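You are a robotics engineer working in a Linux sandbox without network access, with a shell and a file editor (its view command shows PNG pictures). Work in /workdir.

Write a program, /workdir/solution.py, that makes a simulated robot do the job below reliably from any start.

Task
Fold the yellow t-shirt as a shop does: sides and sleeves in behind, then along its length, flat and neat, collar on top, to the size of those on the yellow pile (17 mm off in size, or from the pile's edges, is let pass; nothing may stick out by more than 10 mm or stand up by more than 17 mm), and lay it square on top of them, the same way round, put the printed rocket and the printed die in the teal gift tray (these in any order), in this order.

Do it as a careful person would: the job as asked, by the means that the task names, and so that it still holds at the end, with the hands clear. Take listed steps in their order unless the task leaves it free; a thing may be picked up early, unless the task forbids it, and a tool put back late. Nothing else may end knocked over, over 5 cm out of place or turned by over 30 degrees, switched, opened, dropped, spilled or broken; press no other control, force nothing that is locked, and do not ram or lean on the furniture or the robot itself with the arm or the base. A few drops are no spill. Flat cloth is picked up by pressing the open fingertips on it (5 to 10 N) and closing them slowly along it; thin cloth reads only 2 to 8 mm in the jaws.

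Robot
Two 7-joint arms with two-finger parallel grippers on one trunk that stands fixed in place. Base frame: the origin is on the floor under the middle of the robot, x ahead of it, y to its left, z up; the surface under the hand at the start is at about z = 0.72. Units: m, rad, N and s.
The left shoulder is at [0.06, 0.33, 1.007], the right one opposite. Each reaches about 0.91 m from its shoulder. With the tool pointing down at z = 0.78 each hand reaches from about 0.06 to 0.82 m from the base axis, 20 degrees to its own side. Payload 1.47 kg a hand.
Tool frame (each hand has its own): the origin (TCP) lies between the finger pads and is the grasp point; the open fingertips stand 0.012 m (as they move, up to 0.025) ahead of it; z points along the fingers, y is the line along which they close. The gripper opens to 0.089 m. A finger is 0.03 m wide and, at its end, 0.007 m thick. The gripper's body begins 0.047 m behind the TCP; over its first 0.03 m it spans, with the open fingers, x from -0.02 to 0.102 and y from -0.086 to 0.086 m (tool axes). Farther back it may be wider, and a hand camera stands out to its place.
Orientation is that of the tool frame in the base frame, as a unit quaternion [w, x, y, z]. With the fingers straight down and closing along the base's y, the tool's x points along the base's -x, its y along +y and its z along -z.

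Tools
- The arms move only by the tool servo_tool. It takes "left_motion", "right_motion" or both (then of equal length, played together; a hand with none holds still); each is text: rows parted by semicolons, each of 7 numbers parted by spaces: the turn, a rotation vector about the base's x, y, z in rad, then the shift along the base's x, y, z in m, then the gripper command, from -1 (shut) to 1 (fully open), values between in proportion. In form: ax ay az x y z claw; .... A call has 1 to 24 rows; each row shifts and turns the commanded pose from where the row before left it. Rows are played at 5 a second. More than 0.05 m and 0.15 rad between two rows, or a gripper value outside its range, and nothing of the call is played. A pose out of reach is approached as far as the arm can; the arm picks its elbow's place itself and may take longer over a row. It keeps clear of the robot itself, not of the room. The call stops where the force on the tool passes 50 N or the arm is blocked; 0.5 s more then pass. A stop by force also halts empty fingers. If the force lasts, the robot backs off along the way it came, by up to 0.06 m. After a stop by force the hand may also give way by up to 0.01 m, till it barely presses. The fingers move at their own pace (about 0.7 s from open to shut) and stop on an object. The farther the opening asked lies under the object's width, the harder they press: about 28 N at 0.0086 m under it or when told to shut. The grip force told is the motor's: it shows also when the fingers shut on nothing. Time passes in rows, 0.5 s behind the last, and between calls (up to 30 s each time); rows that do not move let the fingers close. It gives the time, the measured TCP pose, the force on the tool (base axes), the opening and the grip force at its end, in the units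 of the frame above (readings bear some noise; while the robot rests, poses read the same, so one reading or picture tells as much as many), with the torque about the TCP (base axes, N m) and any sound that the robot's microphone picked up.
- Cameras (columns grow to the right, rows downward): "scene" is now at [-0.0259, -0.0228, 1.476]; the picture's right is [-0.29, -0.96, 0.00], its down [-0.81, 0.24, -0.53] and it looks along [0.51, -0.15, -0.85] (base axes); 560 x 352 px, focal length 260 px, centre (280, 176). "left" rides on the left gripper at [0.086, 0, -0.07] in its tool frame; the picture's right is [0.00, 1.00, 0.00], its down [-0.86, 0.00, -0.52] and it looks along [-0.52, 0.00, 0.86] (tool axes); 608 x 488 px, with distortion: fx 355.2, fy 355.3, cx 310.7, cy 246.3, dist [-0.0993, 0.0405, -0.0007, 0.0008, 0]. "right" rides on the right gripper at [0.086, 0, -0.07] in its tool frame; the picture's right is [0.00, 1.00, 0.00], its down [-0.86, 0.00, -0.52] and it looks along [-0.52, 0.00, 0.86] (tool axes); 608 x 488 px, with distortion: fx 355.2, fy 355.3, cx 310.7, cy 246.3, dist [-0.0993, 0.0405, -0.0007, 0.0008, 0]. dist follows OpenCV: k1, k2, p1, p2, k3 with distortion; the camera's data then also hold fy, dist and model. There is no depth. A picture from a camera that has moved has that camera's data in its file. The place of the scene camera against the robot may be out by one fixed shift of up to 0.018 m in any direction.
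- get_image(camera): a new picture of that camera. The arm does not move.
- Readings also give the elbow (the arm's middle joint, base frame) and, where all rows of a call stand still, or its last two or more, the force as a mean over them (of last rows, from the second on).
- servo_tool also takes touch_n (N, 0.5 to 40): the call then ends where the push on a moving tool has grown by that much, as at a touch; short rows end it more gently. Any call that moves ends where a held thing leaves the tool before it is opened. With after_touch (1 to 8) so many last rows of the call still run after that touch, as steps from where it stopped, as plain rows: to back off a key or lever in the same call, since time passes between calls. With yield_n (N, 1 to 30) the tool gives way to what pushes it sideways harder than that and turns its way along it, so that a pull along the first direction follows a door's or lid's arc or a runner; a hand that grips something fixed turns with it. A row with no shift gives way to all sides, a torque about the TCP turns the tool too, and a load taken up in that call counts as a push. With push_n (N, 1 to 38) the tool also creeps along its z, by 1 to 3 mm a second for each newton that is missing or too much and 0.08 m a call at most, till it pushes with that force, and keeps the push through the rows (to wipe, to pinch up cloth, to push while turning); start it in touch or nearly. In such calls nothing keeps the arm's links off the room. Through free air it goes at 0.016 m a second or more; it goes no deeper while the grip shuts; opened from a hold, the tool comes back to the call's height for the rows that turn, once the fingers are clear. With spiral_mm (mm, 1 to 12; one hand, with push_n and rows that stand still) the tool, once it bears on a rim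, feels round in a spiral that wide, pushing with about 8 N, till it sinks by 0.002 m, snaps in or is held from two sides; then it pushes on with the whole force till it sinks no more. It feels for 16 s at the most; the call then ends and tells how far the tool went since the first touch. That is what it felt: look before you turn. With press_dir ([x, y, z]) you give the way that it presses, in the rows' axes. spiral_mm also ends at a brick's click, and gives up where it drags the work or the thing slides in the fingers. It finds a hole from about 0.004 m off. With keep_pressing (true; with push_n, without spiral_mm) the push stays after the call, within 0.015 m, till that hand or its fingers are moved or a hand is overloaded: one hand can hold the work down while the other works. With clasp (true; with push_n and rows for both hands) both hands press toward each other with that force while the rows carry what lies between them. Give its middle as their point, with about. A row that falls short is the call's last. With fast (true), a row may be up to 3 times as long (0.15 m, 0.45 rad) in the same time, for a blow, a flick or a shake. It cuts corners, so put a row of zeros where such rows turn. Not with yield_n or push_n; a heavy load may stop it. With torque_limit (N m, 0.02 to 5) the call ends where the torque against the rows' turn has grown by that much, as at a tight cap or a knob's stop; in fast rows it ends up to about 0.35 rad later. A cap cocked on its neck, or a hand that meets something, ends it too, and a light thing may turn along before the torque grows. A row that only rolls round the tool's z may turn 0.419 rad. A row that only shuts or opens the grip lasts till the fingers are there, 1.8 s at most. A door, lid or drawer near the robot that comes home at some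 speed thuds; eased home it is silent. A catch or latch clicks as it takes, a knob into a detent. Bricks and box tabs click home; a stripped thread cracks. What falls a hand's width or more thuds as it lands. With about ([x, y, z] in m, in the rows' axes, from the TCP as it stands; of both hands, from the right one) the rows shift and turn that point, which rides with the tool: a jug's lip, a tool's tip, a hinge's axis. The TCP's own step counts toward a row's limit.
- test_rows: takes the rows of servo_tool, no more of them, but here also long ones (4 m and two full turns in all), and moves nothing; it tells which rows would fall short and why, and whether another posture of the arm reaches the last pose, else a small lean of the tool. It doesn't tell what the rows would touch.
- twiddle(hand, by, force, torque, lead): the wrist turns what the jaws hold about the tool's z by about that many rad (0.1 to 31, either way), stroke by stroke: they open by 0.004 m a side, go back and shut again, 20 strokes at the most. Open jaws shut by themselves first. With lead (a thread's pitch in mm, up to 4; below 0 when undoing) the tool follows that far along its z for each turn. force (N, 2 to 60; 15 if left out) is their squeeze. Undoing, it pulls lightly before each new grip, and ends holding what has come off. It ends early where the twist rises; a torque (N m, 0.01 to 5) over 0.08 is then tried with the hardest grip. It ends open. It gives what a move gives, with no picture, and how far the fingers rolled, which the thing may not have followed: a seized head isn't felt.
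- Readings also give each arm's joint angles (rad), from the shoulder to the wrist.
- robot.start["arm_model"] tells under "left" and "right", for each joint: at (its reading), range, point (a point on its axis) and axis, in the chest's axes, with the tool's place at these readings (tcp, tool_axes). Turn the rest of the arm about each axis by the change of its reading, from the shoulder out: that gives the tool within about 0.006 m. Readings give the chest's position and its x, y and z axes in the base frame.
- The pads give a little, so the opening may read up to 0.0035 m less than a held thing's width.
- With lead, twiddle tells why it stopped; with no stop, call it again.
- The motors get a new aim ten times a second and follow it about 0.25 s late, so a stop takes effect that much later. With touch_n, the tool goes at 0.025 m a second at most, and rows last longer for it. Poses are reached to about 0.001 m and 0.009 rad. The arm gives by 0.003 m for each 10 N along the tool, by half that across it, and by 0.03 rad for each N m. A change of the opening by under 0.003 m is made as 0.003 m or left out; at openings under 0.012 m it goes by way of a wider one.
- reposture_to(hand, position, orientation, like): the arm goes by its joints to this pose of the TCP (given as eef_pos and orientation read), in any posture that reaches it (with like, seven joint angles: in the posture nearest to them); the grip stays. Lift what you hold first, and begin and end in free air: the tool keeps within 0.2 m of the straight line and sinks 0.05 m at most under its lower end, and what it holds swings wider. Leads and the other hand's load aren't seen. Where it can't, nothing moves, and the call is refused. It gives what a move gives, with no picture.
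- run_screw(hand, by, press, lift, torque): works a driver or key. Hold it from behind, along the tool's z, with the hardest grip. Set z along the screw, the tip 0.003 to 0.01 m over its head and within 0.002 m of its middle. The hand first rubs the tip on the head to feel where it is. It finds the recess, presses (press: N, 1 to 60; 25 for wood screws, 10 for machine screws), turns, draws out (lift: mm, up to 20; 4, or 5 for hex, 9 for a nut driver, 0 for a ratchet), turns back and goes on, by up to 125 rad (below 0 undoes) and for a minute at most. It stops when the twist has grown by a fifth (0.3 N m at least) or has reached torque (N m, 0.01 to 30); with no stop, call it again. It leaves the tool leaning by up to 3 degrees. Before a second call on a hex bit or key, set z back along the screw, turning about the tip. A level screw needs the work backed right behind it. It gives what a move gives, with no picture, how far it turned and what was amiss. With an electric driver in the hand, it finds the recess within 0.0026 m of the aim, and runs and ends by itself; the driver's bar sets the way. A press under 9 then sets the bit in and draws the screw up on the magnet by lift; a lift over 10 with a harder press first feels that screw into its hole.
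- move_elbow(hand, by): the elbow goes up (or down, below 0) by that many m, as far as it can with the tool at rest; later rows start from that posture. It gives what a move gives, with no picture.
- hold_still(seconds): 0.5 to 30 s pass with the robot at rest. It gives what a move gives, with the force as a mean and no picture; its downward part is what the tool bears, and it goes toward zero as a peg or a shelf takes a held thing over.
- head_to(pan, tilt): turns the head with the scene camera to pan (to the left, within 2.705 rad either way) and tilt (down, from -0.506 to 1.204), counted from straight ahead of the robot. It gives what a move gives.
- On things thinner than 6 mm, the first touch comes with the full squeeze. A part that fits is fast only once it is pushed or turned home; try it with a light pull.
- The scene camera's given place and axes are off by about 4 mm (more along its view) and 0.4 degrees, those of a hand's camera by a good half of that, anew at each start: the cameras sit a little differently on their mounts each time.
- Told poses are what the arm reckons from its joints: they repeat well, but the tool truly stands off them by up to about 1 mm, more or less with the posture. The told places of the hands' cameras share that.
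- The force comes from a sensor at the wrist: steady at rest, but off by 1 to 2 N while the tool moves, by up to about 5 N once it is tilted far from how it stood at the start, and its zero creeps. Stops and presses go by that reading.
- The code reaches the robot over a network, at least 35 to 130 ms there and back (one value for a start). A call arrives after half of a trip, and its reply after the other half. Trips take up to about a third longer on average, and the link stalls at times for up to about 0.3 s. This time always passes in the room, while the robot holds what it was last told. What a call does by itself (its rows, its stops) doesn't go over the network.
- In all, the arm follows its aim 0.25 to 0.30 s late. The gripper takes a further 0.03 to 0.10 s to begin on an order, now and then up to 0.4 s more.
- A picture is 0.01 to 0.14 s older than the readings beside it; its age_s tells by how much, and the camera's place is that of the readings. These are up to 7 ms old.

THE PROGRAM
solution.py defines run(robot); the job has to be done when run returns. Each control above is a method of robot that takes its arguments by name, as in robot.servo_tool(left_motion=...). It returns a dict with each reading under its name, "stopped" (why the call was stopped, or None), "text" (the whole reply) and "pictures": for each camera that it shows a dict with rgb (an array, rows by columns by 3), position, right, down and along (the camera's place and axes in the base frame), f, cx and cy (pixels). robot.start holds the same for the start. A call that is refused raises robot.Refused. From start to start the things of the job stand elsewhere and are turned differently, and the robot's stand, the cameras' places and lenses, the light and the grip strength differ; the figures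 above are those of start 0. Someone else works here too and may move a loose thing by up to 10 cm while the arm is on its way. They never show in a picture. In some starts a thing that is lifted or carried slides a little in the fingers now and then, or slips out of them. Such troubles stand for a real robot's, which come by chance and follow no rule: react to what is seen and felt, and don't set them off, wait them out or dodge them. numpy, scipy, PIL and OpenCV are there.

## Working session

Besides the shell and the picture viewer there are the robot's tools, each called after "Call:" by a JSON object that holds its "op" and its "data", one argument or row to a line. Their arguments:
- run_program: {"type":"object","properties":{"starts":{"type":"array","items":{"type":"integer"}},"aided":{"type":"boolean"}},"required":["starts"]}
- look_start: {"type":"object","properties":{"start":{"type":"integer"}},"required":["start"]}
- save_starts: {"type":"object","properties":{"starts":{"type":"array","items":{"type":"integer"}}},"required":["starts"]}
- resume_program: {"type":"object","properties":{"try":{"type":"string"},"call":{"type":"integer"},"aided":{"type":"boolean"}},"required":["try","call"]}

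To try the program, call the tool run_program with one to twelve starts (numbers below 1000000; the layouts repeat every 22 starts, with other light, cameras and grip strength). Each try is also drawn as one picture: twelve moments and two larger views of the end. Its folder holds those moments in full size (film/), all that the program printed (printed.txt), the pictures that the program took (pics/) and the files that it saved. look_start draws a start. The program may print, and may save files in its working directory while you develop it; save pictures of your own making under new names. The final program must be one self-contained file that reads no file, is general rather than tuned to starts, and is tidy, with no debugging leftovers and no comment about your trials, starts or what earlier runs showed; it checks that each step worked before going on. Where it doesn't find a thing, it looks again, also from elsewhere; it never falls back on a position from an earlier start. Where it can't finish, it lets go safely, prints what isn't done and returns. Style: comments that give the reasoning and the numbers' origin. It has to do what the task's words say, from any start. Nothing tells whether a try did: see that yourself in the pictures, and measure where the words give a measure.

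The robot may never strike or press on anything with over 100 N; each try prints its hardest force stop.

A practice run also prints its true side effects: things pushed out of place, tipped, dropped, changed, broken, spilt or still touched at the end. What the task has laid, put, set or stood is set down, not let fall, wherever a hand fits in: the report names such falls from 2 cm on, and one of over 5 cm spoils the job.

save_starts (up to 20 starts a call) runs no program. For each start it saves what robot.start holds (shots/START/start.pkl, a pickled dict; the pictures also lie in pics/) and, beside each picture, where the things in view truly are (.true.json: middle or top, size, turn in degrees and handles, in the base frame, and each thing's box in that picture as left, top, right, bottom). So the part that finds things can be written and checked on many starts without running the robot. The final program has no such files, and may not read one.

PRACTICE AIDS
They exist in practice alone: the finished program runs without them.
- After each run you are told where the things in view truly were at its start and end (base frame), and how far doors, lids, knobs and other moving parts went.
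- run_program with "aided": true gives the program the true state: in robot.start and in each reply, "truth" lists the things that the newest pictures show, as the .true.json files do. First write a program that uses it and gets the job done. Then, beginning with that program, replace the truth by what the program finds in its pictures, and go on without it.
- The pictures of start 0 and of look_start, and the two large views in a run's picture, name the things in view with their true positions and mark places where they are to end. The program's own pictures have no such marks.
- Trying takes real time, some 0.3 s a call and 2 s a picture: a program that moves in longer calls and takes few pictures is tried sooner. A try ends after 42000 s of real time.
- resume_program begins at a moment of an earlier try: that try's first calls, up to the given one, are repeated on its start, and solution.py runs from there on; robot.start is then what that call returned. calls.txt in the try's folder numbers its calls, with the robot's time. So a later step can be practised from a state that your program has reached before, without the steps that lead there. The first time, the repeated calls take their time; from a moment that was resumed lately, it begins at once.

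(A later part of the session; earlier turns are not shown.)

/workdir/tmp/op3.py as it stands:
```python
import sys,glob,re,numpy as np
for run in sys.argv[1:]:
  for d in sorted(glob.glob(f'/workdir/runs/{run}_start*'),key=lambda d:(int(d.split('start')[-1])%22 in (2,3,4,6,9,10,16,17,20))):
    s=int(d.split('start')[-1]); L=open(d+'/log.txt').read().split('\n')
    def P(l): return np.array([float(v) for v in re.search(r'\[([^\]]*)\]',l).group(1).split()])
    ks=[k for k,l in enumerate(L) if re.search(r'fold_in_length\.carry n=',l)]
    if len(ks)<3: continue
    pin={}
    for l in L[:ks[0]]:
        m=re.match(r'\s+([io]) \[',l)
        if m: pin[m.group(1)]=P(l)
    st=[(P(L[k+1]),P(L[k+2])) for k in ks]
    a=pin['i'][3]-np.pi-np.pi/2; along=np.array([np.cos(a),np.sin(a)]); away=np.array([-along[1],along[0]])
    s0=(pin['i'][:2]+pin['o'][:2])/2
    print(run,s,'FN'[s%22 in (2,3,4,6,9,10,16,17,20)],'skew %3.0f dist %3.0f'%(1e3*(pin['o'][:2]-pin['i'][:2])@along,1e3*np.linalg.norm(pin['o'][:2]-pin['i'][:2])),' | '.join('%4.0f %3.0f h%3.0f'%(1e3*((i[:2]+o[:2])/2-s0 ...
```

View /workdir/tmp/o.png

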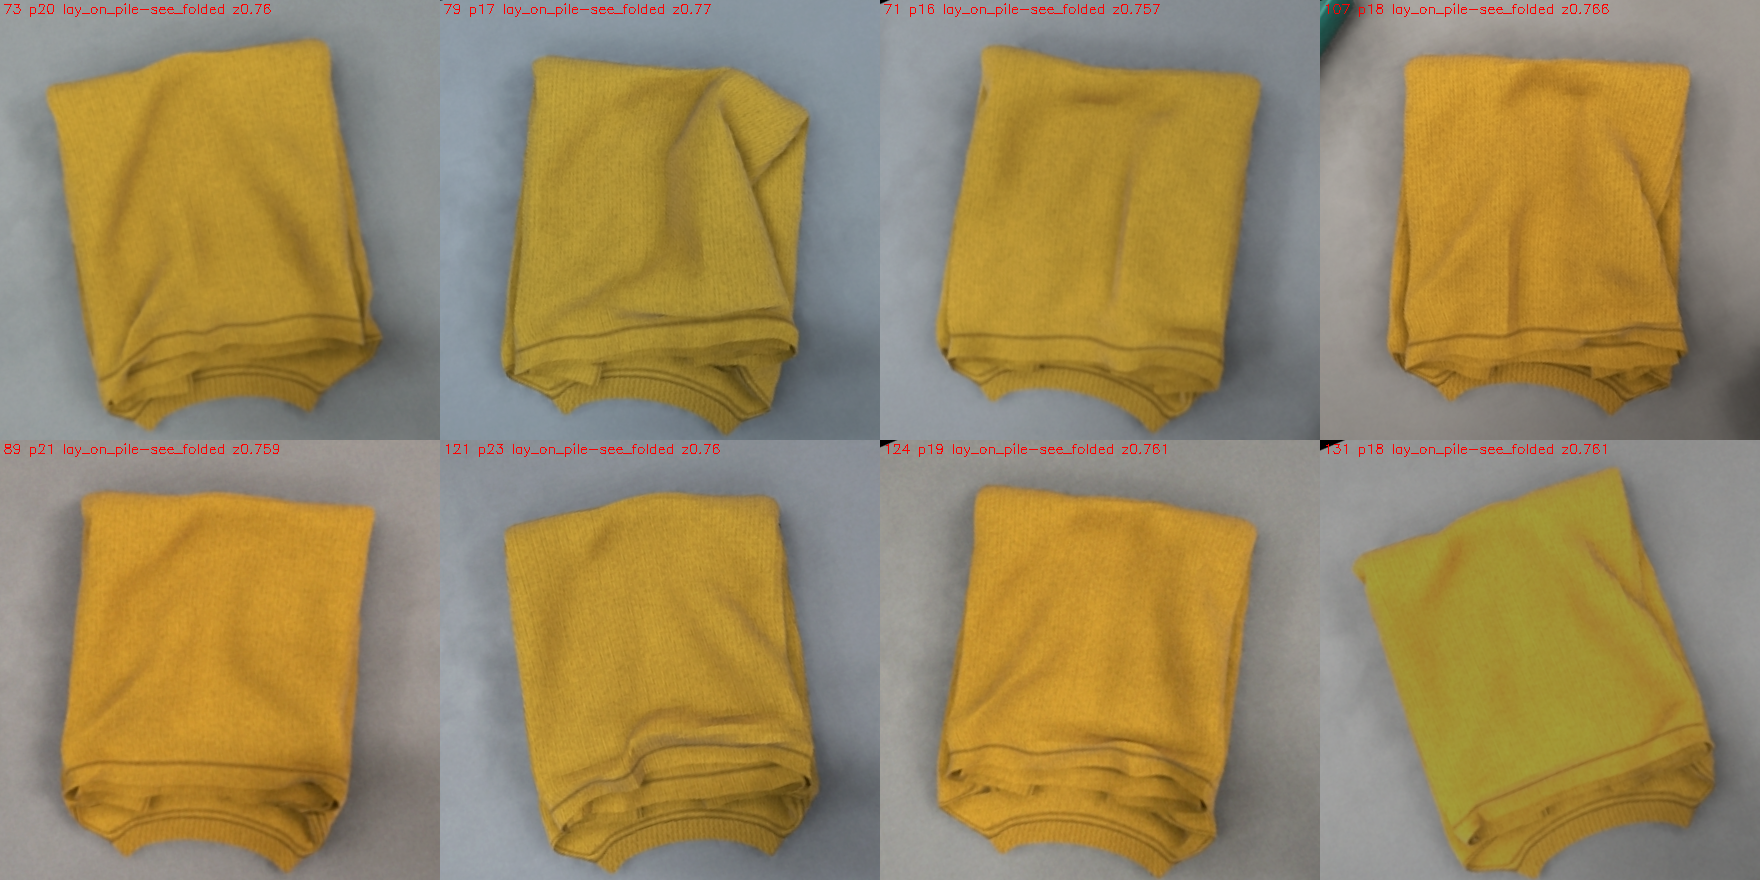

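```bash
cd /workdir; grep -E "LOG (see_pile|plan_pushes|plan_swing)|TROUBLE|REPOST" runs/018_start88/log.txt | cut -c1-220; grep -n "slide_pile" runs/018_start88/log.txt | tail -22 | head -1; awk '/slide_pile/{f=1} f' runs/018_start88/log.txt | grep -v "^PIC\|LOG" | sed 's/ T=.*//; s/onto_pile.//' | tail -75 | cut -c1-230 | head -62
```

```text
LOG see_pile Pile([ 0.496 -0.614] 3.3 0.219 0.180 [ 0.479 -0.612])
LOG plan_swing [[[[ 0.516 -0.044], 0.927], [[ 0.542 -0.057], 0.758], [[ 0.566 -0.075], 0.588], [[ 0.586 -0.097], 0.419], [[ 0.705 -0.044], 0.419]], Pile([ 0.41 -0.36] 18.0 0.000 0.000 None)]
LOG see_pile Pile([ 0.496 -0.613] 2.0 0.218 0.181 [ 0.48  -0.612])
LOG plan_pushes [0.055, [Push(side 2 0.037 0.03), Push(side 1 0.260 0.24)]]
LOG see_pile Pile([ 0.456 -0.622] 6.8 0.219 0.180 [ 0.439 -0.621])
LOG plan_pushes [0.033, [Push(side 1 0.260 0.18)]]
LOG see_pile Pile([ 0.396 -0.373] 20.9 0.218 0.180 [ 0.38  -0.376])
LOG plan_pushes [0.062, [Push(side 3 0.220 -0.02), Push(side 1 0.227 -0.02)]]
200.8 REPOSTURE onto_pile.slide_pile.see_pile.look.untwist.reposture_to right [-0.547 -0.373  0.     2.47   0.     0.862 -0.005] -> [-0.759, -0.442, 0.202, 2.529, 0.164, 0.606, -0.124] None
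LOG see_pile Pile([ 0.47  -0.571] 18.6 0.218 0.180 [ 0.454 -0.574])
LOG plan_pushes [0.031, [Push(side 1 0.219 -0.01)]]
LOG see_pile Pile([ 0.395 -0.366] 21.9 0.219 0.179 [ 0.378 -0.369])
LOG plan_pushes [0.052, [Push(side 3 0.120 -0.03), Push(side 1 0.120 -0.03)]]
LOG see_pile Pile([ 0.439 -0.479] 20.1 0.219 0.179 [ 0.423 -0.481])
LOG plan_pushes [0.026, [Push(side 1 0.120 -0.03)]]
LOG see_pile Pile([ 0.393 -0.366] 21.3 0.218 0.180 [ 0.377 -0.37 ])
LOG plan_pushes [0.062, [Push(side 3 0.220 -0.03), Push(side 1 0.220 -0.03)]]
TROUBLE OutOfReach ('an arm cannot get where it is needed',) onto_pile.slide_pile
267.9 REPOSTURE onto_pile.see_pile.look.untwist.reposture_to right [-0.575 -0.143  0.     2.32   0.     1.084  0.001] -> [-0.099, -0.326, -0.459, 2.414, -0.26, 0.581, 0.195] None
TROUBLE Trouble ('no yellow cloth is seen where it should lie',) onto_pile.see_pile.yellow_outline
266:231.0 4729 onto_pile.slide_pile.rise n=4
      o [ 0.437 -0.482 -0.007 -1.248 -0.029  0.075] F=[-0.1, 0.0, 0.2] o=0.0889 q=-1.2 0.4 0.7 2.4 -0.4 0.5 -2.0
248.7 4799 slide_pile.rise n=4
      o [ 0.438 -0.482  0.15  -1.251 -0.025  0.072] F=[0.4, -0.2, 0.1] o=0.0889 q=-1.4 -0.1 1.0 2.3 0.2 0.9 -2.4
252.8 4812 slide_pile.see_pile.look.travel n=16
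      i [0.46  0.33  0.22  3.142 0.002 0.   ] F=[0.2, -0.2, -0.3] o=0.0247 q=0.1 -0.2 -0.1 2.3 -0.0 1.1 0.0
      o [ 0.364 -0.362  0.258 -3.244  0.45  -0.047] F=[0.0, 0.2, -0.1] o=0.0889 q=-1.1 -1.4 0.6 2.8 1.0 1.4 -0.8
256.0 4824 slide_pile.travel n=10
      o [ 0.349 -0.253  0.129 -4.343  0.052 -0.137] F=[0.0, -0.2, 0.4] o=0.0889 q=-1.0 -1.6 1.2 2.7 1.2 1.6 0.6
256.8 4827 slide_pile n=2
      o [ 0.349 -0.253  0.122 -4.342  0.052 -0.137] F=[0.0, 0.2, 0.3] o=0.0889 q=-1.0 -1.6 1.2 2.7 1.2 1.6 0.6
   TEXT ["right hand out of reach, approached as far as the arm can: row 1 (row 1: the arm would meet the robot's body; short by 0.03 m and 0.0 rad)"]
257.7 4829 slide_pile n=2
      o [ 0.349 -0.253  0.118 -4.342  0.052 -0.137] F=[0.2, 0.0, 0.3] o=0.0889 q=-1.0 -1.6 1.2 2.7 1.2 1.6 0.6
   TEXT ["right hand out of reach, approached as far as the arm can: row 1 (row 1: the arm would meet the robot's body; short by 0.03 m and 0.0 rad)"]
258.5 4832 slide_pile n=2
      o [ 0.349 -0.253  0.118 -4.342  0.052 -0.137] F=[0.3, 0.1, 0.3] o=0.0889 q=-1.0 -1.6 1.2 2.7 1.2 1.6 0.6
   TEXT ["right hand out of reach, approached as far as the arm can: row 1 (row 1: the arm would meet the robot's body; short by 0.032 m and 0.0 rad)"]
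259.4 4835 slide_pile n=2
      o [ 0.349 -0.253  0.118 -4.342  0.052 -0.137] F=[0.2, -0.1, 0.4] o=0.0889 q=-1.0 -1.6 1.2 2.7 1.2 1.6 0.6
   TEXT ["right hand out of reach, approached as far as the arm can: row 1 (row 1: the arm would meet the robot's body; short by 0.032 m and 0.0 rad)"]
260.2 4838 slide_pile n=2
      o [ 0.349 -0.253  0.118 -4.342  0.052 -0.137] F=[0.3, -0.1, 0.3] o=0.0889 q=-1.0 -1.6 1.2 2.7 1.2 1.6 0.6
   TEXT ["right hand out of reach, approached as far as the arm can: row 1 (row 1: the arm would meet the robot's body; short by 0.032 m and 0.0 rad)"]
TROUBLE OutOfReach ('an arm cannot get where it is needed',) slide_pile
Traceback (most recent call last):
  File "solution.py", line 1268, in onto_pile
    attempt(fetch_and_lay)
    ~~~~~~~^^^^^^^^^^^^^^^
  File "solution.py", line 1396, in attempt
    return step(*arguments)
  File "solution.py", line 1259, in fetch_and_lay
    pile = slide_pile(rig, pile, station, np.concatenate([outline, things]), bounds, 0.015, PILE_TOP - 0.008)
  File "solution.py", line 1174, in slide_pile
    rig.move({OUTER: shifted(start, up=0.06)})
    ~~~~~~~~^^^^^^^^^^^^^^^^^^^^^^^^^^^^^^^^^^
  File "solution.py", line 229, in move
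    raise OutOfReach('an arm cannot get where it is needed')
<run_path>.OutOfReach: an arm cannot get where it is needed
261.2 4841 put_down.put_down.rise n=1
      o [ 0.349 -0.254  0.13  -4.342  0.053 -0.136] F=[0.4, -0.6, -0.2] o=0.0889 q=-1.0 -1.6 1.2 2.7 1.2 1.6 0.6
264.6 4851 see_pile.look.travel n=10
      i [ 0.459  0.33   0.22   3.142 -0.008 -0.008] F=[0.1, 0.0, -0.2] o=0.0247 q=0.1 -0.2 -0.1 2.3 -0.0 1.1 0.0
      o [ 0.466 -0.593  0.258 -3.718  0.38  -0.243] F=[0.2, -0.3, 0.3] o=0.0889 q=-2.0 -0.9 1.1 2.3 1.1 1.1 -0.8
267.9 REPOSTURE see_pile.look.untwist.reposture_to right [-0.575 -0.143  0.     2.32   0.     1.084  0.001] -> [-0.099, -0.326, -0.459, 2.414, -0.26, 0.581, 0.195] None
TROUBLE Trouble ('no yellow cloth is seen where it should lie',) see_pile.yellow_outline
Traceback (most recent call last):
  File "solution.py", line 1268, in onto_pile
    attempt(fetch_and_lay)
    ~~~~~~~^^^^^^^^^^^^^^^
  File "solution.py", line 1396, in attempt
    return step(*arguments)
  File "solution.py", line 1259, in fetch_and_lay
    pile = slide_pile(rig, pile, station, np.concatenate([outline, things]), bounds, 0.015, PILE_TOP - 0.008)
  File "solution.py", line 1174, in slide_pile
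    rig.move({OUTER: shifted(start, up=0.06)})
    ~~~~~~~~^^^^^^^^^^^^^^^^^^^^^^^^^^^^^^^^^^
  File "solution.py", line 229, in move
    raise OutOfReach('an arm cannot get where it is needed')
<run_path>.OutOfReach: an arm cannot get where it is needed

During handling of the above exception, another exception occurred:
```

```bash
cd /workdir && for s in 105 75 114 89 121 73; do echo == $s; grep -E "LOG (see_pile|plan_pushes)|TROUBLE|REPOST" runs/018_start$s/log.txt | cut -c1-170 | sed 's/LOG //; s/Pile(//; s/) *$//' | sed -E 's/ \[[^]]*\]$//'; done
```

```text
== 105
see_pile [ 0.566 -0.683] 175.3 0.218 0.179
see_pile [ 0.565 -0.683] 175.1 0.218 0.180
plan_pushes [0.060, [Push(side 3 0.220 0.02), Push(side 0 0.173 0.01)]]
see_pile [ 0.589 -0.467] 172.2 0.218 0.179
plan_pushes [0.029, [Push(side 0 0.180 0.08)]]
see_pile [ 0.419 -0.447] 175.0 0.217 0.179
285.8 REPOSTURE onto_pile.see_pile.look.untwist.reposture_to right [-0.003 -0.198  0.     2.272  0.     1.155 -0.003] -> [-0.044, -0.223, 0.038, 2.286, 0.01, 1.082, -0.01
see_pile [ 0.428 -0.445] 175.5 0.220 0.200
plan_pushes [0.059, [Push(side 1 0.220 -0.00), Push(side 2 0.157 -0.00)]]
see_pile [ 0.412 -0.642] 176.4 0.219 0.198
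plan_pushes [0.049, [Push(side 1 0.020 -0.00), Push(side 2 0.156 -0.02)]]
see_pile [ 0.412 -0.656] 177.4 0.219 0.199
plan_pushes [0.049, [Push(side 1 0.016 -0.00), Push(side 2 0.155 -0.03)]]
see_pile [ 0.412 -0.673] 178.7 0.219 0.200
plan_pushes [0.028, [Push(side 2 0.154 -0.06)]]
see_pile [ 0.573 -0.685] 174.6 0.220 0.199
plan_pushes [0.053, [Push(side 3 0.100 0.01), Push(side 1 0.098 0.01)]]
see_pile [ 0.585 -0.595] 172.1 0.219 0.200
plan_pushes [0.048, [Push(side 3 0.040 0.01), Push(side 1 0.129 0.04)]]
see_pile [ 0.595 -0.556] 170.5 0.219 0.199
plan_pushes [0.069, [Push(side 1 0.140 0.07)]]
see_pile [ 0.577 -0.692] 177.2 0.220 0.199
plan_pushes [0.073, [Push(side 3 0.120 -0.02), Push(side 1 0.111 -0.02)]]
see_pile [ 0.587 -0.574] 174.8 0.220 0.199
TROUBLE Trouble ('the pile is not back in its place',) onto_pile
== 75
 56.9 REPOSTURE fold_second_side.look.untwist.reposture_to right [-0.002 -0.196  0.     2.278  0.     1.164  0.002] ->
see_pile [ 0.669 -0.679] -166.7 0.218 0.182
see_pile [ 0.669 -0.68 ] -168.0 0.219 0.181
plan_pushes [0.379, [Push(side 3 0.220 0.09), Push(side 0 0.151 0.07), Push(side 3 0.155 0.07)]]
see_pile [ 0.622 -0.465] -166.3 0.220 0.184
plan_pushes [0.074, [Push(side 0 0.163 0.10), Push(side 3 0.147 0.09)]]
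see_pile [ 0.476 -0.507] -163.3 0.218 0.182
plan_pushes [0.048, [Push(side 3 0.140 0.12), Push(side 0 0.016 0.01)]]
see_pile [ 0.435 -0.377] -161.4 0.218 0.180
plan_pushes [0.042, [Push(side 0 0.022 0.07), Push(side 3 0.011 0.04)]]
see_pile [ 0.409 -0.381] -159.5 0.218 0.181
see_pile [ 0.42  -0.377] -160.7 0.230 0.195
plan_pushes [0.085, [Push(side 1 0.300 -0.06), Push(side 2 0.151 -0.03), Push(side 1 0.056 -0.01)]]
see_pile [ 0.506 -0.648] -164.7 0.230 0.196
plan_pushes [0.051, [Push(side 2 0.151 -0.02), Push(side 1 0.071 -0.01)]]
see_pile [ 0.662 -0.616] -168.7 0.230 0.196
plan_pushes [0.237, [Push(side 3 0.140 0.01), Push(side 1 0.203 0.02)]]
see_pile [ 0.643 -0.483] -172.8 0.229 0.193
plan_pushes [0.030, [Push(side 1 0.198 0.10)]]
see_pile [ 0.676 -0.674] -166.6 0.228 0.194
plan_pushes [0.401, [Push(side 3 0.140 -0.00), Push(side 1 0.143 -0.00)]]
385.8 REPOSTURE fill_tray.find.look.look.untwist.reposture_to left [-0.001 -0.203  0.     2.278  0.     1.138  0.001] -> [-0.047, -0.227, 0.037, 2.292, 0.021, 1.073, -0.0
== 114
see_pile [ 0.605 -0.705] 166.8 0.220 0.181
see_pile [ 0.603 -0.704] 166.7 0.220 0.181
plan_pushes [0.141, [Push(side 3 0.280 0.16), Push(side 0 0.235 0.14)]]
see_pile [ 0.652 -0.434] 171.5 0.219 0.180
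plan_pushes [0.092, [Push(side 0 0.242 0.21)]]
see_pile [ 0.42 -0.42] -178.6 0.219 0.181
see_pile [ 0.42  -0.425] 179.3 0.230 0.200
plan_pushes [0.062, [Push(side 1 0.240 -0.12), Push(side 2 0.205 -0.10)]]
see_pile [ 0.398 -0.654] 170.4 0.231 0.199
plan_pushes [0.031, [Push(side 2 0.212 -0.06)]]
see_pile [ 0.6   -0.702] 161.4 0.231 0.199
plan_pushes [0.021, [Push(side 2 0.005 0.07)]]
see_pile [ 0.608 -0.707] 161.1 0.231 0.199
plan_pushes [0.075, [Push(side 3 0.080 0.05), Push(side 1 0.079 0.05)]]
see_pile [ 0.633 -0.653] 157.5 0.231 0.200
plan_pushes [0.417, [Push(side 3 0.120 0.06), Push(side 0 0.024 0.01), Push(side 1 0.178 0.09)]]
see_pile [ 0.682 -0.55 ] 155.3 0.231 0.200
plan_pushes [0.449, [Push(side 1 0.040 0.04), Push(side 0 0.024 0.02), Push(side 1 0.133 0.14)]]
see_pile [ 0.663 -0.585] 156.1 0.230 0.198
plan_pushes [0.415, [Push(side 0 0.019 0.02), Push(side 1 0.133 0.16)]]
see_pile [ 0.654 -0.582] 156.8 0.229 0.199
plan_pushes [0.026, [Push(side 1 0.120 0.15)]]
see_pile [ 0.612 -0.697] 164.1 0.230 0.200
== 89
 60.4 REPOSTURE fold_second_side.look.untwist.reposture_to right [ 0.24  -0.456  0.     2.185  0.     1.297  0.151] -> [0.316, -0.562, -0.024, 2.213, -0.094, 1.157, 0.229
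see_pile [ 0.513 -0.594] -3.2 0.218 0.182
see_pile [ 0.513 -0.594] -3.1 0.219 0.181
plan_pushes [0.054, [Push(side 2 0.050 0.09), Push(side 1 0.225 0.40)]]
see_pile [ 0.46 -0.6 ] 5.2 0.220 0.181
plan_pushes [0.031, [Push(side 1 0.220 0.32)]]
see_pile [ 0.401 -0.394] 26.3 0.218 0.181
plan_pushes [0.067, [Push(side 3 0.060 -0.01), Push(side 0 0.015 -0.00), Push(side 1 0.073 -0.01)]]
see_pile [ 0.423 -0.442] 25.5 0.219 0.180
plan_pushes [0.044, [Push(side 0 0.017 -0.00), Push(side 1 0.066 -0.01)]]
see_pile [ 0.43  -0.435] 26.1 0.218 0.181
plan_pushes [0.044, [Push(side 0 0.008 -0.00), Push(side 1 0.063 -0.02)]]
see_pile [ 0.439 -0.43 ] 28.5 0.219 0.180
plan_pushes [0.023, [Push(side 1 0.060 -0.06)]]
247.5 REPOSTURE onto_pile.slide_pile.see_pile.look.untwist.reposture_to right [-0.134 -0.71   0.     2.759  0.     1.377  0.004] -> [0.237, -1.049, -0.321, 2.829, -0.426,
see_pile [ 0.406 -0.378] 29.3 0.219 0.180
see_pile [ 0.398 -0.381] 28.7 0.222 0.190
plan_pushes [0.078, [Push(side 3 0.220 -0.44), Push(side 0 0.055 -0.11)]]
see_pile [ 0.455 -0.578] 3.1 0.222 0.189
plan_pushes [0.044, [Push(side 3 0.015 -0.02), Push(side 0 0.058 -0.09)]]
see_pile [ 0.455 -0.592] 1.9 0.222 0.189
plan_pushes [0.023, [Push(side 0 0.058 -0.09)]]
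see_pile [ 0.496 -0.59 ] -1.3 0.223 0.188
plan_pushes [0.041, [Push(side 3 0.003 -0.01), Push(side 0 0.017 -0.03)]]
see_pile [ 0.496 -0.592] -1.5 0.222 0.188
plan_pushes [0.021, [Push(side 0 0.018 -0.03)]]
396.3 REPOSTURE onto_pile.slide_pile.see_pile.look.untwist.reposture_to right [-0.528 -0.229  0.     2.346  0.     0.803 -0.001] -> [-0.67, -0.281, 0.136, 2.4, 0.077, 0.5
see_pile [ 0.509 -0.589] -1.1 0.222 0.189
plan_pushes [0.040, [Push(side 3 0.004 -0.02), Push(side 0 0.004 -0.02)]]
see_pile [ 0.508 -0.594] -2.1 0.222 0.189
plan_pushes [0.020, [Push(side 0 0.005 -0.02)]]
see_pile [ 0.515 -0.591] -1.4 0.222 0.189
== 121
see_pile [ 0.627 -0.604] -27.1 0.220 0.180
see_pile [ 0.627 -0.605] -26.8 0.220 0.179
plan_pushes [0.167, [Push(side 2 0.201 0.41), Push(side 1 0.179 0.37)]]
see_pile [ 0.431 -0.56 ] 0.3 0.219 0.180
plan_pushes [0.029, [Push(side 1 0.180 0.29)]]
see_pile [ 0.399 -0.388] 20.6 0.219 0.180
plan_pushes [0.054, [Push(side 3 0.140 -0.02), Push(side 1 0.149 -0.02)]]
see_pile [ 0.444 -0.513] 19.3 0.219 0.180
plan_pushes [0.027, [Push(side 1 0.141 -0.02)]]
see_pile [ 0.393 -0.38 ] 21.7 0.218 0.180
plan_pushes [0.058, [Push(side 3 0.180 -0.03), Push(side 1 0.179 -0.03)]]
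see_pile [ 0.455 -0.547] 18.6 0.218 0.180
plan_pushes [0.029, [Push(side 1 0.178 -0.01)]]
253.8 REPOSTURE onto_pile.slide_pile.see_pile.look.untwist.reposture_to right [-0.129 -0.921  0.     2.81   0.     1.063  0.005] -> [0.023, -1.023, -0.134, 2.857, -0.188,
see_pile [ 0.396 -0.382] 22.6 0.219 0.179
plan_pushes [0.052, [Push(side 3 0.120 -0.04), Push(side 1 0.121 -0.04)]]
see_pile [ 0.442 -0.496] 20.6 0.219 0.179
plan_pushes [0.026, [Push(side 1 0.120 -0.04)]]
see_pile [ 0.395 -0.382] 22.2 0.219 0.180
see_pile [ 0.387 -0.379] 17.9 0.223 0.182
plan_pushes [0.060, [Push(side 3 0.171 -0.34), Push(side 0 0.223 -0.44)]]
see_pile [ 0.405 -0.533] -6.2 0.223 0.183
plan_pushes [0.062, [Push(side 0 0.233 -0.36)]]
see_pile [ 0.608 -0.599] -28.4 0.223 0.183
plan_pushes [0.041, [Push(side 1 0.004 0.00), Push(side 0 0.019 0.02)]]
see_pile [ 0.611 -0.595] -29.7 0.222 0.183
plan_pushes [0.021, [Push(side 0 0.018 0.04)]]
see_pile [ 0.621 -0.604] -29.3 0.222 0.183
plan_pushes [0.040, [Push(side 1 0.003 0.01), Push(side 0 0.005 0.02)]]
see_pile [ 0.624 -0.602] -30.0 0.222 0.183
plan_pushes [0.020, [Push(side 0 0.003 0.05)]]
see_pile [ 0.628 -0.606] -29.4 0.222 0.183
== 73
 17.1 REPOSTURE turn_over.find.look.look.untwist.reposture_to right [ 0.001 -0.217  0.     2.285  0.     1.105  0.003] -> [-0.002, -0.229, 0.005, 2.295, -0.002, 1.072, 0.
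see_pile [ 0.65  -0.648] -20.0 0.219 0.181
see_pile [ 0.649 -0.648] -20.1 0.219 0.181
plan_pushes [0.202, [Push(side 1 0.240 0.37), Push(side 2 0.242 0.37), Push(side 1 0.029 0.04)]]
see_pile [ 0.684 -0.415] 5.2 0.219 0.180
plan_pushes [0.170, [Push(side 2 0.234 0.30), Push(side 1 0.038 0.05)]]
see_pile [ 0.46  -0.475] 24.3 0.219 0.180
plan_pushes [0.022, [Push(side 1 0.045 0.01)]]
see_pile [ 0.438 -0.437] 29.0 0.219 0.180
see_pile [ 0.433 -0.435] 29.4 0.220 0.186
plan_pushes [0.058, [Push(side 3 0.196 -0.47), Push(side 0 0.165 -0.39)]]
see_pile [ 0.485 -0.609] 2.6 0.220 0.186
plan_pushes [0.028, [Push(side 0 0.167 -0.37)]]
see_pile [ 0.643 -0.634] -17.4 0.220 0.186
plan_pushes [0.041, [Push(side 3 0.011 -0.02), Push(side 0 0.011 -0.02)]]
see_pile [ 0.641 -0.643] -18.8 0.220 0.185
plan_pushes [0.021, [Push(side 0 0.010 -0.02)]]
see_pile [ 0.653 -0.644] -17.3 0.221 0.186
plan_pushes [0.020, [Push(side 3 0.005 -0.04)]]
see_pile [ 0.651 -0.648] -20.0 0.221 0.185
```

```bash
cd /workdir; ls; wc -l src/*.py; cat mk.sh; cat src/var.py
```

```text
__pycache__
lib0.py
lib1.py
mk.sh
pics
runs
shots
solution.py
src
start0
tmp
vis1.py
  296 src/a_rig.py
  242 src/b_vision.py
  880 src/c_steps.py
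   40 src/dry.py
   46 src/exp.py
   67 src/harness.py
   26 src/var.py
 1597 total
#!/bin/bash
cd /workdir
if [ "$1" = final ]; then cat src/a_rig.py src/b_vision.py src/c_steps.py > solution.py
else cat src/a_rig.py src/b_vision.py src/c_steps.py src/harness.py src/var.py ${1:+src/$1.py} > solution.py; fi
python3 -m py_compile solution.py; python3 tmp/lint.py solution.py | grep UNDEF
def stereo(rig, middle, n=2):
    a = azimuth(middle - SHOULDER[OUTER])
    for d in [(0, .05), (0, -.05), (-.05, 0), (.05, 0)][:n]:
        xy = middle + unit(a) * d[0] + left_of(unit(a)) * d[1]
        rig.travel({OUTER: camera_pose(OUTER, xy, 0.30, a, 0.45)})
        rig.picture(OUTER)
COLLAR_PAST_HEM['hem on top'] = (.021, .028, .035)[START // 22 % 3]
def lies_there(shot, colour, outline, height, around):
    steps = np.linspace(-0.1, 0.1, 21)
    points = around + np.stack(np.meshgrid(steps, steps), -1).reshape(-1, 2)
    rows, columns = shot['rgb'].shape[:2]
    wrong = []
    for point, (column, row) in zip(points, to_pixels(shot, points, height).astype(int)):
        depth = depth_inside(outline, point)
        if abs(depth) > 0.012 and 0 < column < columns and 0 < row < 0.55 * rows:
            wrong.append(colours(shot)['grey' if depth > 0 else colour][row, column] > 0)
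    say('LIES', colour, sum(wrong), len(wrong)); np.savez('lies%02d.npz' % _n[0], outline=outline, height=height, around=around)
    return sum(wrong) <= 0.3 * len(wrong)
_servo = _Spy.servo_tool
def _servo2(s, **k):
    if 'touch_n' in k and _where().endswith('press_flat'): s.rig.picture(OUTER)
    return _servo(s, **k)
_Spy.servo_tool = _servo2
_press = press_flat
def press_flat(rig, pile):
    _press(rig, pile); stereo(rig, pile.middle, 2)
```

```bash
cd /workdir; cat src/a_rig.py
```

```text
"""Fold the yellow t-shirt, lay it on the yellow pile, put the rocket and the die in the tray.

Limp cloth stays flat only while two hands keep an edge of it taut, so every fold is two-handed:
  1. The shirt lies face up. Both hands lift it by one side's fold line and lay it down on its
     face, across the robot's front: that turns it over and makes the first side fold at once.
  2. The other side and its sleeve are turned over the back.
  3. The inner end is turned over onto the outer end.
  4. Only one arm reaches the pile. That arm tows the folded shirt round till its open end faces
     the robot, and pushes the pile up beside it. Both hands lay the shirt on the pile, it is patted
     flat, and the pile is pushed back to where it stood.
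  5. The rocket and the die are set in the tray.

All places are given as if the pile stood on the robot's right; Rig mirrors them when it doesn't.
The OUTER hand is the one on the pile's side. Heights count from the table top. Units: m, rad, N.
"""
import cv2
import numpy as np
from scipy.spatial.transform import Rotation

PI = np.pi
INNER, OUTER = 'inner', 'outer'
HANDS = (INNER, OUTER)

# From the robot's description.
TABLE_Z = 0.72
OPEN = 0.089
SHOULDER = {INNER: np.array([0.06, 0.33]), OUTER: np.array([0.06, -0.33])}
SHOULDER_HEIGHT = 1.007 - TABLE_Z
TIP_NARROW, TIP_WIDE = 0.024, 0.012     # fingertips ahead of the TCP, jaws narrow and wide open
FINGER_WIDTH, FINGER_END = 0.03, 0.007
CAMERA_ON_TOOL = (0.086, 0.0, -0.07)
TOOL_DOWN = Rotation.from_quat([0, 1, 0, 0])
# From arm_model: the wrist lies 0.271 behind the fingertips and 0.076 aside, and upper arm and
# forearm add up to 0.648. The arm is kept a little short of stretched, and not tightly folded.
WRIST_BEHIND, WRIST_ASIDE = 0.271, 0.076
WRIST_FARTHEST, WRIST_NEAREST = 0.633, 0.21


class Trouble(Exception):
    """A step didn't work."""


class OutOfReach(Trouble):
    """An arm fell short of a pose."""


class Missed(Trouble):
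    """A step didn't work, but the hands are empty and it can be tried again."""


def vec(*values):
    return np.array(values, float)


def unit(angle):
    return vec(np.cos(angle), np.sin(angle))


def azimuth(v):
    return float(np.arctan2(v[1], v[0]))


def wrap(angle):
    return (angle + PI) % (2 * PI) - PI


def left_of(v):
    return vec(-v[1], v[0])


def norm(v):
    return float(np.linalg.norm(v))


# ------------------------------------------------------------------------------------ poses
# A pose is [x, y, height, yaw, lean x, lean y, gap] of the fingertips. At yaw 0 the hand's camera
# is on the robot's side; the lean is the angle by which the fingers point off the vertical.

def pose(xy, height, yaw, lean=(0, 0), gap=0.0):
    return vec(xy[0], xy[1], height, yaw, lean[0], lean[1], gap)


def shifted(q, by=(0, 0), up=0.0, height=None, turn=0.0, lean=None, gap=None):
    return pose(q[:2] + by, q[2] + up if height is None else height, q[3] + turn,
                q[4:6] if lean is None else lean, q[6] if gap is None else gap)


def rotation_of(q):
    return Rotation.from_rotvec([q[5], -q[4], 0]) * Rotation.from_rotvec([0, 0, q[3]]) * TOOL_DOWN


def tcp_of(q):
    return vec(q[0], q[1], q[2] + TABLE_Z) - TIP_NARROW * rotation_of(q).apply([0, 0, 1])


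def drawn_back(gap):
    """By how much the fingertips stand short of TIP_NARROW: they swing on links as the jaws open."""
    return (TIP_NARROW - TIP_WIDE) * (max(0.0, gap - 0.025) / (OPEN - 0.025)) ** 2


def yaw_for(hand, xy, camera_azimuth):
    """The yaw that puts the camera that way, on the branch that the last joint can reach.

    That joint is at its stop when the camera is under the forearm. The forearm comes in a little
    from the outside (0.45 rad), as the elbow stands out.
    """
    middle = azimuth(xy - SHOULDER[hand]) + (PI - 0.45) * (1 if hand == INNER else -1)
    return middle + wrap(camera_azimuth - PI - middle)


def wrist_distance(hand, q):
    tool = rotation_of(q).apply([0, 0, 1])
    arm = vec(*(q[:2] - SHOULDER[hand]), q[2] - SHOULDER_HEIGHT) - WRIST_BEHIND * tool
    aside = vec(arm[0], arm[1], 0)
    aside -= tool * (aside @ tool)
    return norm(arm - WRIST_ASIDE * aside / norm(aside))


def within_reach(hand, q, way=None):
    """The pose, leaning just enough (along `way`, else from the shoulder) for the arm to get there."""
    outward = unit(azimuth(q[:2] - SHOULDER[hand]))
    way = outward if way is None else way * np.sign(way @ outward)
    for _ in range(42):
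        distance = wrist_distance(hand, q)
        if WRIST_NEAREST <= distance <= WRIST_FARTHEST:
            break
        q = shifted(q, lean=q[4:6] + way * (0.02 if distance > WRIST_FARTHEST else -0.02))
    return q


def camera_pose(hand, xy, height, heading=0.0, tilt=0.35):
    """The pose that holds the camera over xy. Tilted 0.35, the part of its picture that is clear
    of the fingers lies evenly about the vertical."""
    q = pose(xy, 0, yaw_for(hand, xy, heading), tilt * unit(heading), OPEN)
    q[:3] = vec(xy[0], xy[1], height) - rotation_of(q).apply(CAMERA_ON_TOOL - vec(0, 0, TIP_NARROW))
    return q


class Rig:
    """The robot, seen in the mirrored frame and moved by poses."""

    def __init__(self, robot):
        self.robot, self.reading = robot, robot.start
        self.aim = {}
        self.set_mirror(1)

    def set_mirror(self, mirror):
        self.mirror = vec(1, mirror, 1)
        self.side = dict(zip(HANDS, ('left', 'right')[::mirror]))
        for hand in HANDS:
            self.aim[hand] = self.measured(hand, min(OPEN, self.read(hand, 'opening')))

    def read(self, hand, name):
        return self.reading[f'{self.side[hand]}_{name}']

    def measured(self, hand, gap=0.0):
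        w, *axis = self.read(hand, 'orientation')
        rotation = Rotation.from_quat([*(vec(*axis) * self.mirror * self.mirror[1]), w])
        tool = rotation.apply([0, 0, 1])
        tips = vec(*self.read(hand, 'eef_pos')) * self.mirror + TIP_NARROW * tool
        lean = unit(azimuth(tool)) * np.arctan2(norm(tool[:2]), -tool[2])
        yaw = (Rotation.from_rotvec([-lean[1], lean[0], 0]) * rotation * TOOL_DOWN.inv()).as_rotvec()[2]
        # The last joint tells how many whole turns belong to the yaw.
        rolled = (self.read(hand, 'joint angles')[6] + PI) * (1 if hand == INNER else -1)
        about = azimuth(tips[:2] - SHOULDER[hand]) + rolled
        return pose(tips, tips[2] - TABLE_Z, about + wrap(yaw - about), lean, gap)

    def aim_at_measured(self, *hands):
        for hand in hands:
            self.aim[hand] = self.measured(hand, self.aim[hand][6])
            # A pressing hand is held above its aim: by arm and pads, 0.5 mm for each newton.
            self.aim[hand][2] -= 0.0005 * max(0.0, self.read(hand, 'contact_force')[2])

    def holds(self, hand, least=0.001):
        """Empty jaws shut to nothing; the thinnest pinch of cloth reads 2 mm."""
        return self.read(hand, 'opening') > least

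    def _rows(self, paths):
        rows = {}
        for hand, path in paths.items():
            lines = []
            for a, b in zip([self.aim[hand]] + path, path):
                turn = (rotation_of(b) * rotation_of(a).inv()).as_rotvec() * self.mirror * self.mirror[1]
                shift = (tcp_of(b) - tcp_of(a)) * self.mirror
                lines.append(' '.join(f'{v:.5f}' for v in (*turn, *shift, 2 * b[6] / OPEN - 1)))
            rows[f'{self.side[hand]}_motion'] = '; '.join(lines)
        return rows

    def _fill_in(self, paths, step, rows):
        """Cuts the way to each next pose into rows short enough for servo_tool (0.05 m, 0.15 rad)."""
        filled = {hand: [] for hand in paths}
        at = {hand: self.aim[hand] for hand in paths}
        for poses in zip(*paths.values()):
            count = rows
            for hand, q in zip(paths, poses):
                count = max(count, norm(tcp_of(q) - tcp_of(at[hand])) / step, norm((q - at[hand])[3:6]) / 0.13)
            count = int(np.ceil(count - 1e-6))
            for hand, q in zip(paths, poses):
                filled[hand] += [at[hand] + (q - at[hand]) * i / count for i in range(1, count + 1)]
                at[hand] = q
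        return filled

    def move(self, paths, step=0.045, rows=1, **options):
        """Takes each hand through its pose or list of poses. With touch_n, tells whether it touched."""
        paths = {hand: path if isinstance(path, list) else [path] for hand, path in paths.items()}
        left, setbacks = self._fill_in(paths, step, rows), 0
        while any(left.values()):
            part = {hand: path[:24] for hand, path in left.items()}
            self.reading = self.robot.servo_tool(**self._rows(part), **options)
            self.aim.update({hand: path[-1] for hand, path in part.items()})
            stopped = self.reading['stopped'] or ''
            size = 2 if 'push_n' in options else 3      # a pushing hand finds its own height
            off = max(norm((self.measured(hand) - self.aim[hand])[:size]) for hand in part)
            if stopped or off > 0.008 or 'push_n' in options:
                self.aim_at_measured(*part)
            if 'as much as was asked' in stopped:
                return True
            if stopped and 'left the tool' not in stopped:
                raise Trouble(stopped)
            if not stopped and (off <= 0.008 or ('push_n' in options and off <= 0.02)):
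                left = {hand: path[24:] for hand, path in left.items()}
                if 'push_n' in options:
                    left = {hand: [shifted(q, height=self.aim[hand][2]) for q in path]
                            for hand, path in left.items()}
                continue
            # The call ended early: go on from the row after the one where the hands are.
            setbacks += 1
            if setbacks > 4:
                raise OutOfReach('an arm cannot get where it is needed')
            gaps = sum(np.linalg.norm((np.array(path) - self.aim[hand])[:, :6] * [1, 1, 1, .2, .2, .2], axis=1)
                       for hand, path in part.items())
            onward = int(np.argmin(gaps)) + setbacks
            left = self._fill_in({hand: path[min(onward, len(path) - 1):] for hand, path in left.items()}, step, 1)
        return False

    def picture(self, hand):
        shot = dict(self.robot.get_image(camera=self.side[hand])['pictures'][self.side[hand]])
        for name in ('position', 'right', 'down', 'along'):
            shot[name] = vec(*shot[name]) * self.mirror
        return shot

    def rise(self, *hands, to=0.13):
        low = {hand: within_reach(hand, shifted(self.aim[hand], height=to))
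               for hand in hands if self.aim[hand][2] < to - 0.01}
        if low:
            self.move(low)

    def untwist(self, hand):
        """Left to itself, the shoulder winds its first and third joints against each other till one
        is at its stop. Where it has begun to, the elbow is put back in line with the hand."""
        joints, q = vec(*self.read(hand, 'joint angles')), self.measured(hand)
        sign = -1 if hand == INNER else 1
        ahead = azimuth(q[:2] - SHOULDER[hand])
        twist = joints[0] - sign * ahead
        if abs(twist) > 1.0:
            like = [sign * ahead, joints[1] * np.cos(twist), 0, joints[3], 0, joints[5], sign * (ahead - q[3]) - PI]
            self.rise(hand, to=0.2)
            try:
                self.reading = self.robot.reposture_to(
                    hand=self.side[hand], position=list(self.read(hand, 'eef_pos')),
                    orientation=list(self.read(hand, 'orientation')), like=[float(angle) for angle in like])
            except self.robot.Refused:
                pass
            self.aim_at_measured(hand)

    def travel(self, goals, tries=2):
        """Goes to the goals over everything on the table; the tallest thing there is 0.08 high."""
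        self.rise(*goals)
        paths = {}
        for hand, goal in goals.items():
            goal = shifted(goal, height=max(goal[2], 0.13))
            paths[hand] = [within_reach(hand, self.aim[hand] + (goal - self.aim[hand]) * part)
                           for part in (0.5, 1.0)]
        try:
            self.move(paths)
        except OutOfReach:
            if tries == 1:
                raise
            for hand in goals:
                self.untwist(hand)
            self.travel(goals, tries - 1)
        self.aim_at_measured(*goals)

    def parked(self, hand):
        xy = SHOULDER[hand] + vec(0.40, 0.0)
        return pose(xy, 0.22, yaw_for(hand, xy, 0.0), gap=self.aim[hand][6])

    def look(self, xy, height, hand=OUTER, heading=0.0, tilt=0.35):
        """A picture from above xy, with the other hand out of the way."""
        other = INNER if hand == OUTER else OUTER
        self.travel({hand: camera_pose(hand, xy, height, heading, tilt), other: self.parked(other)})
        shot = self.picture(hand)
        self.untwist(other)
        self.untwist(hand)
        return shot
```

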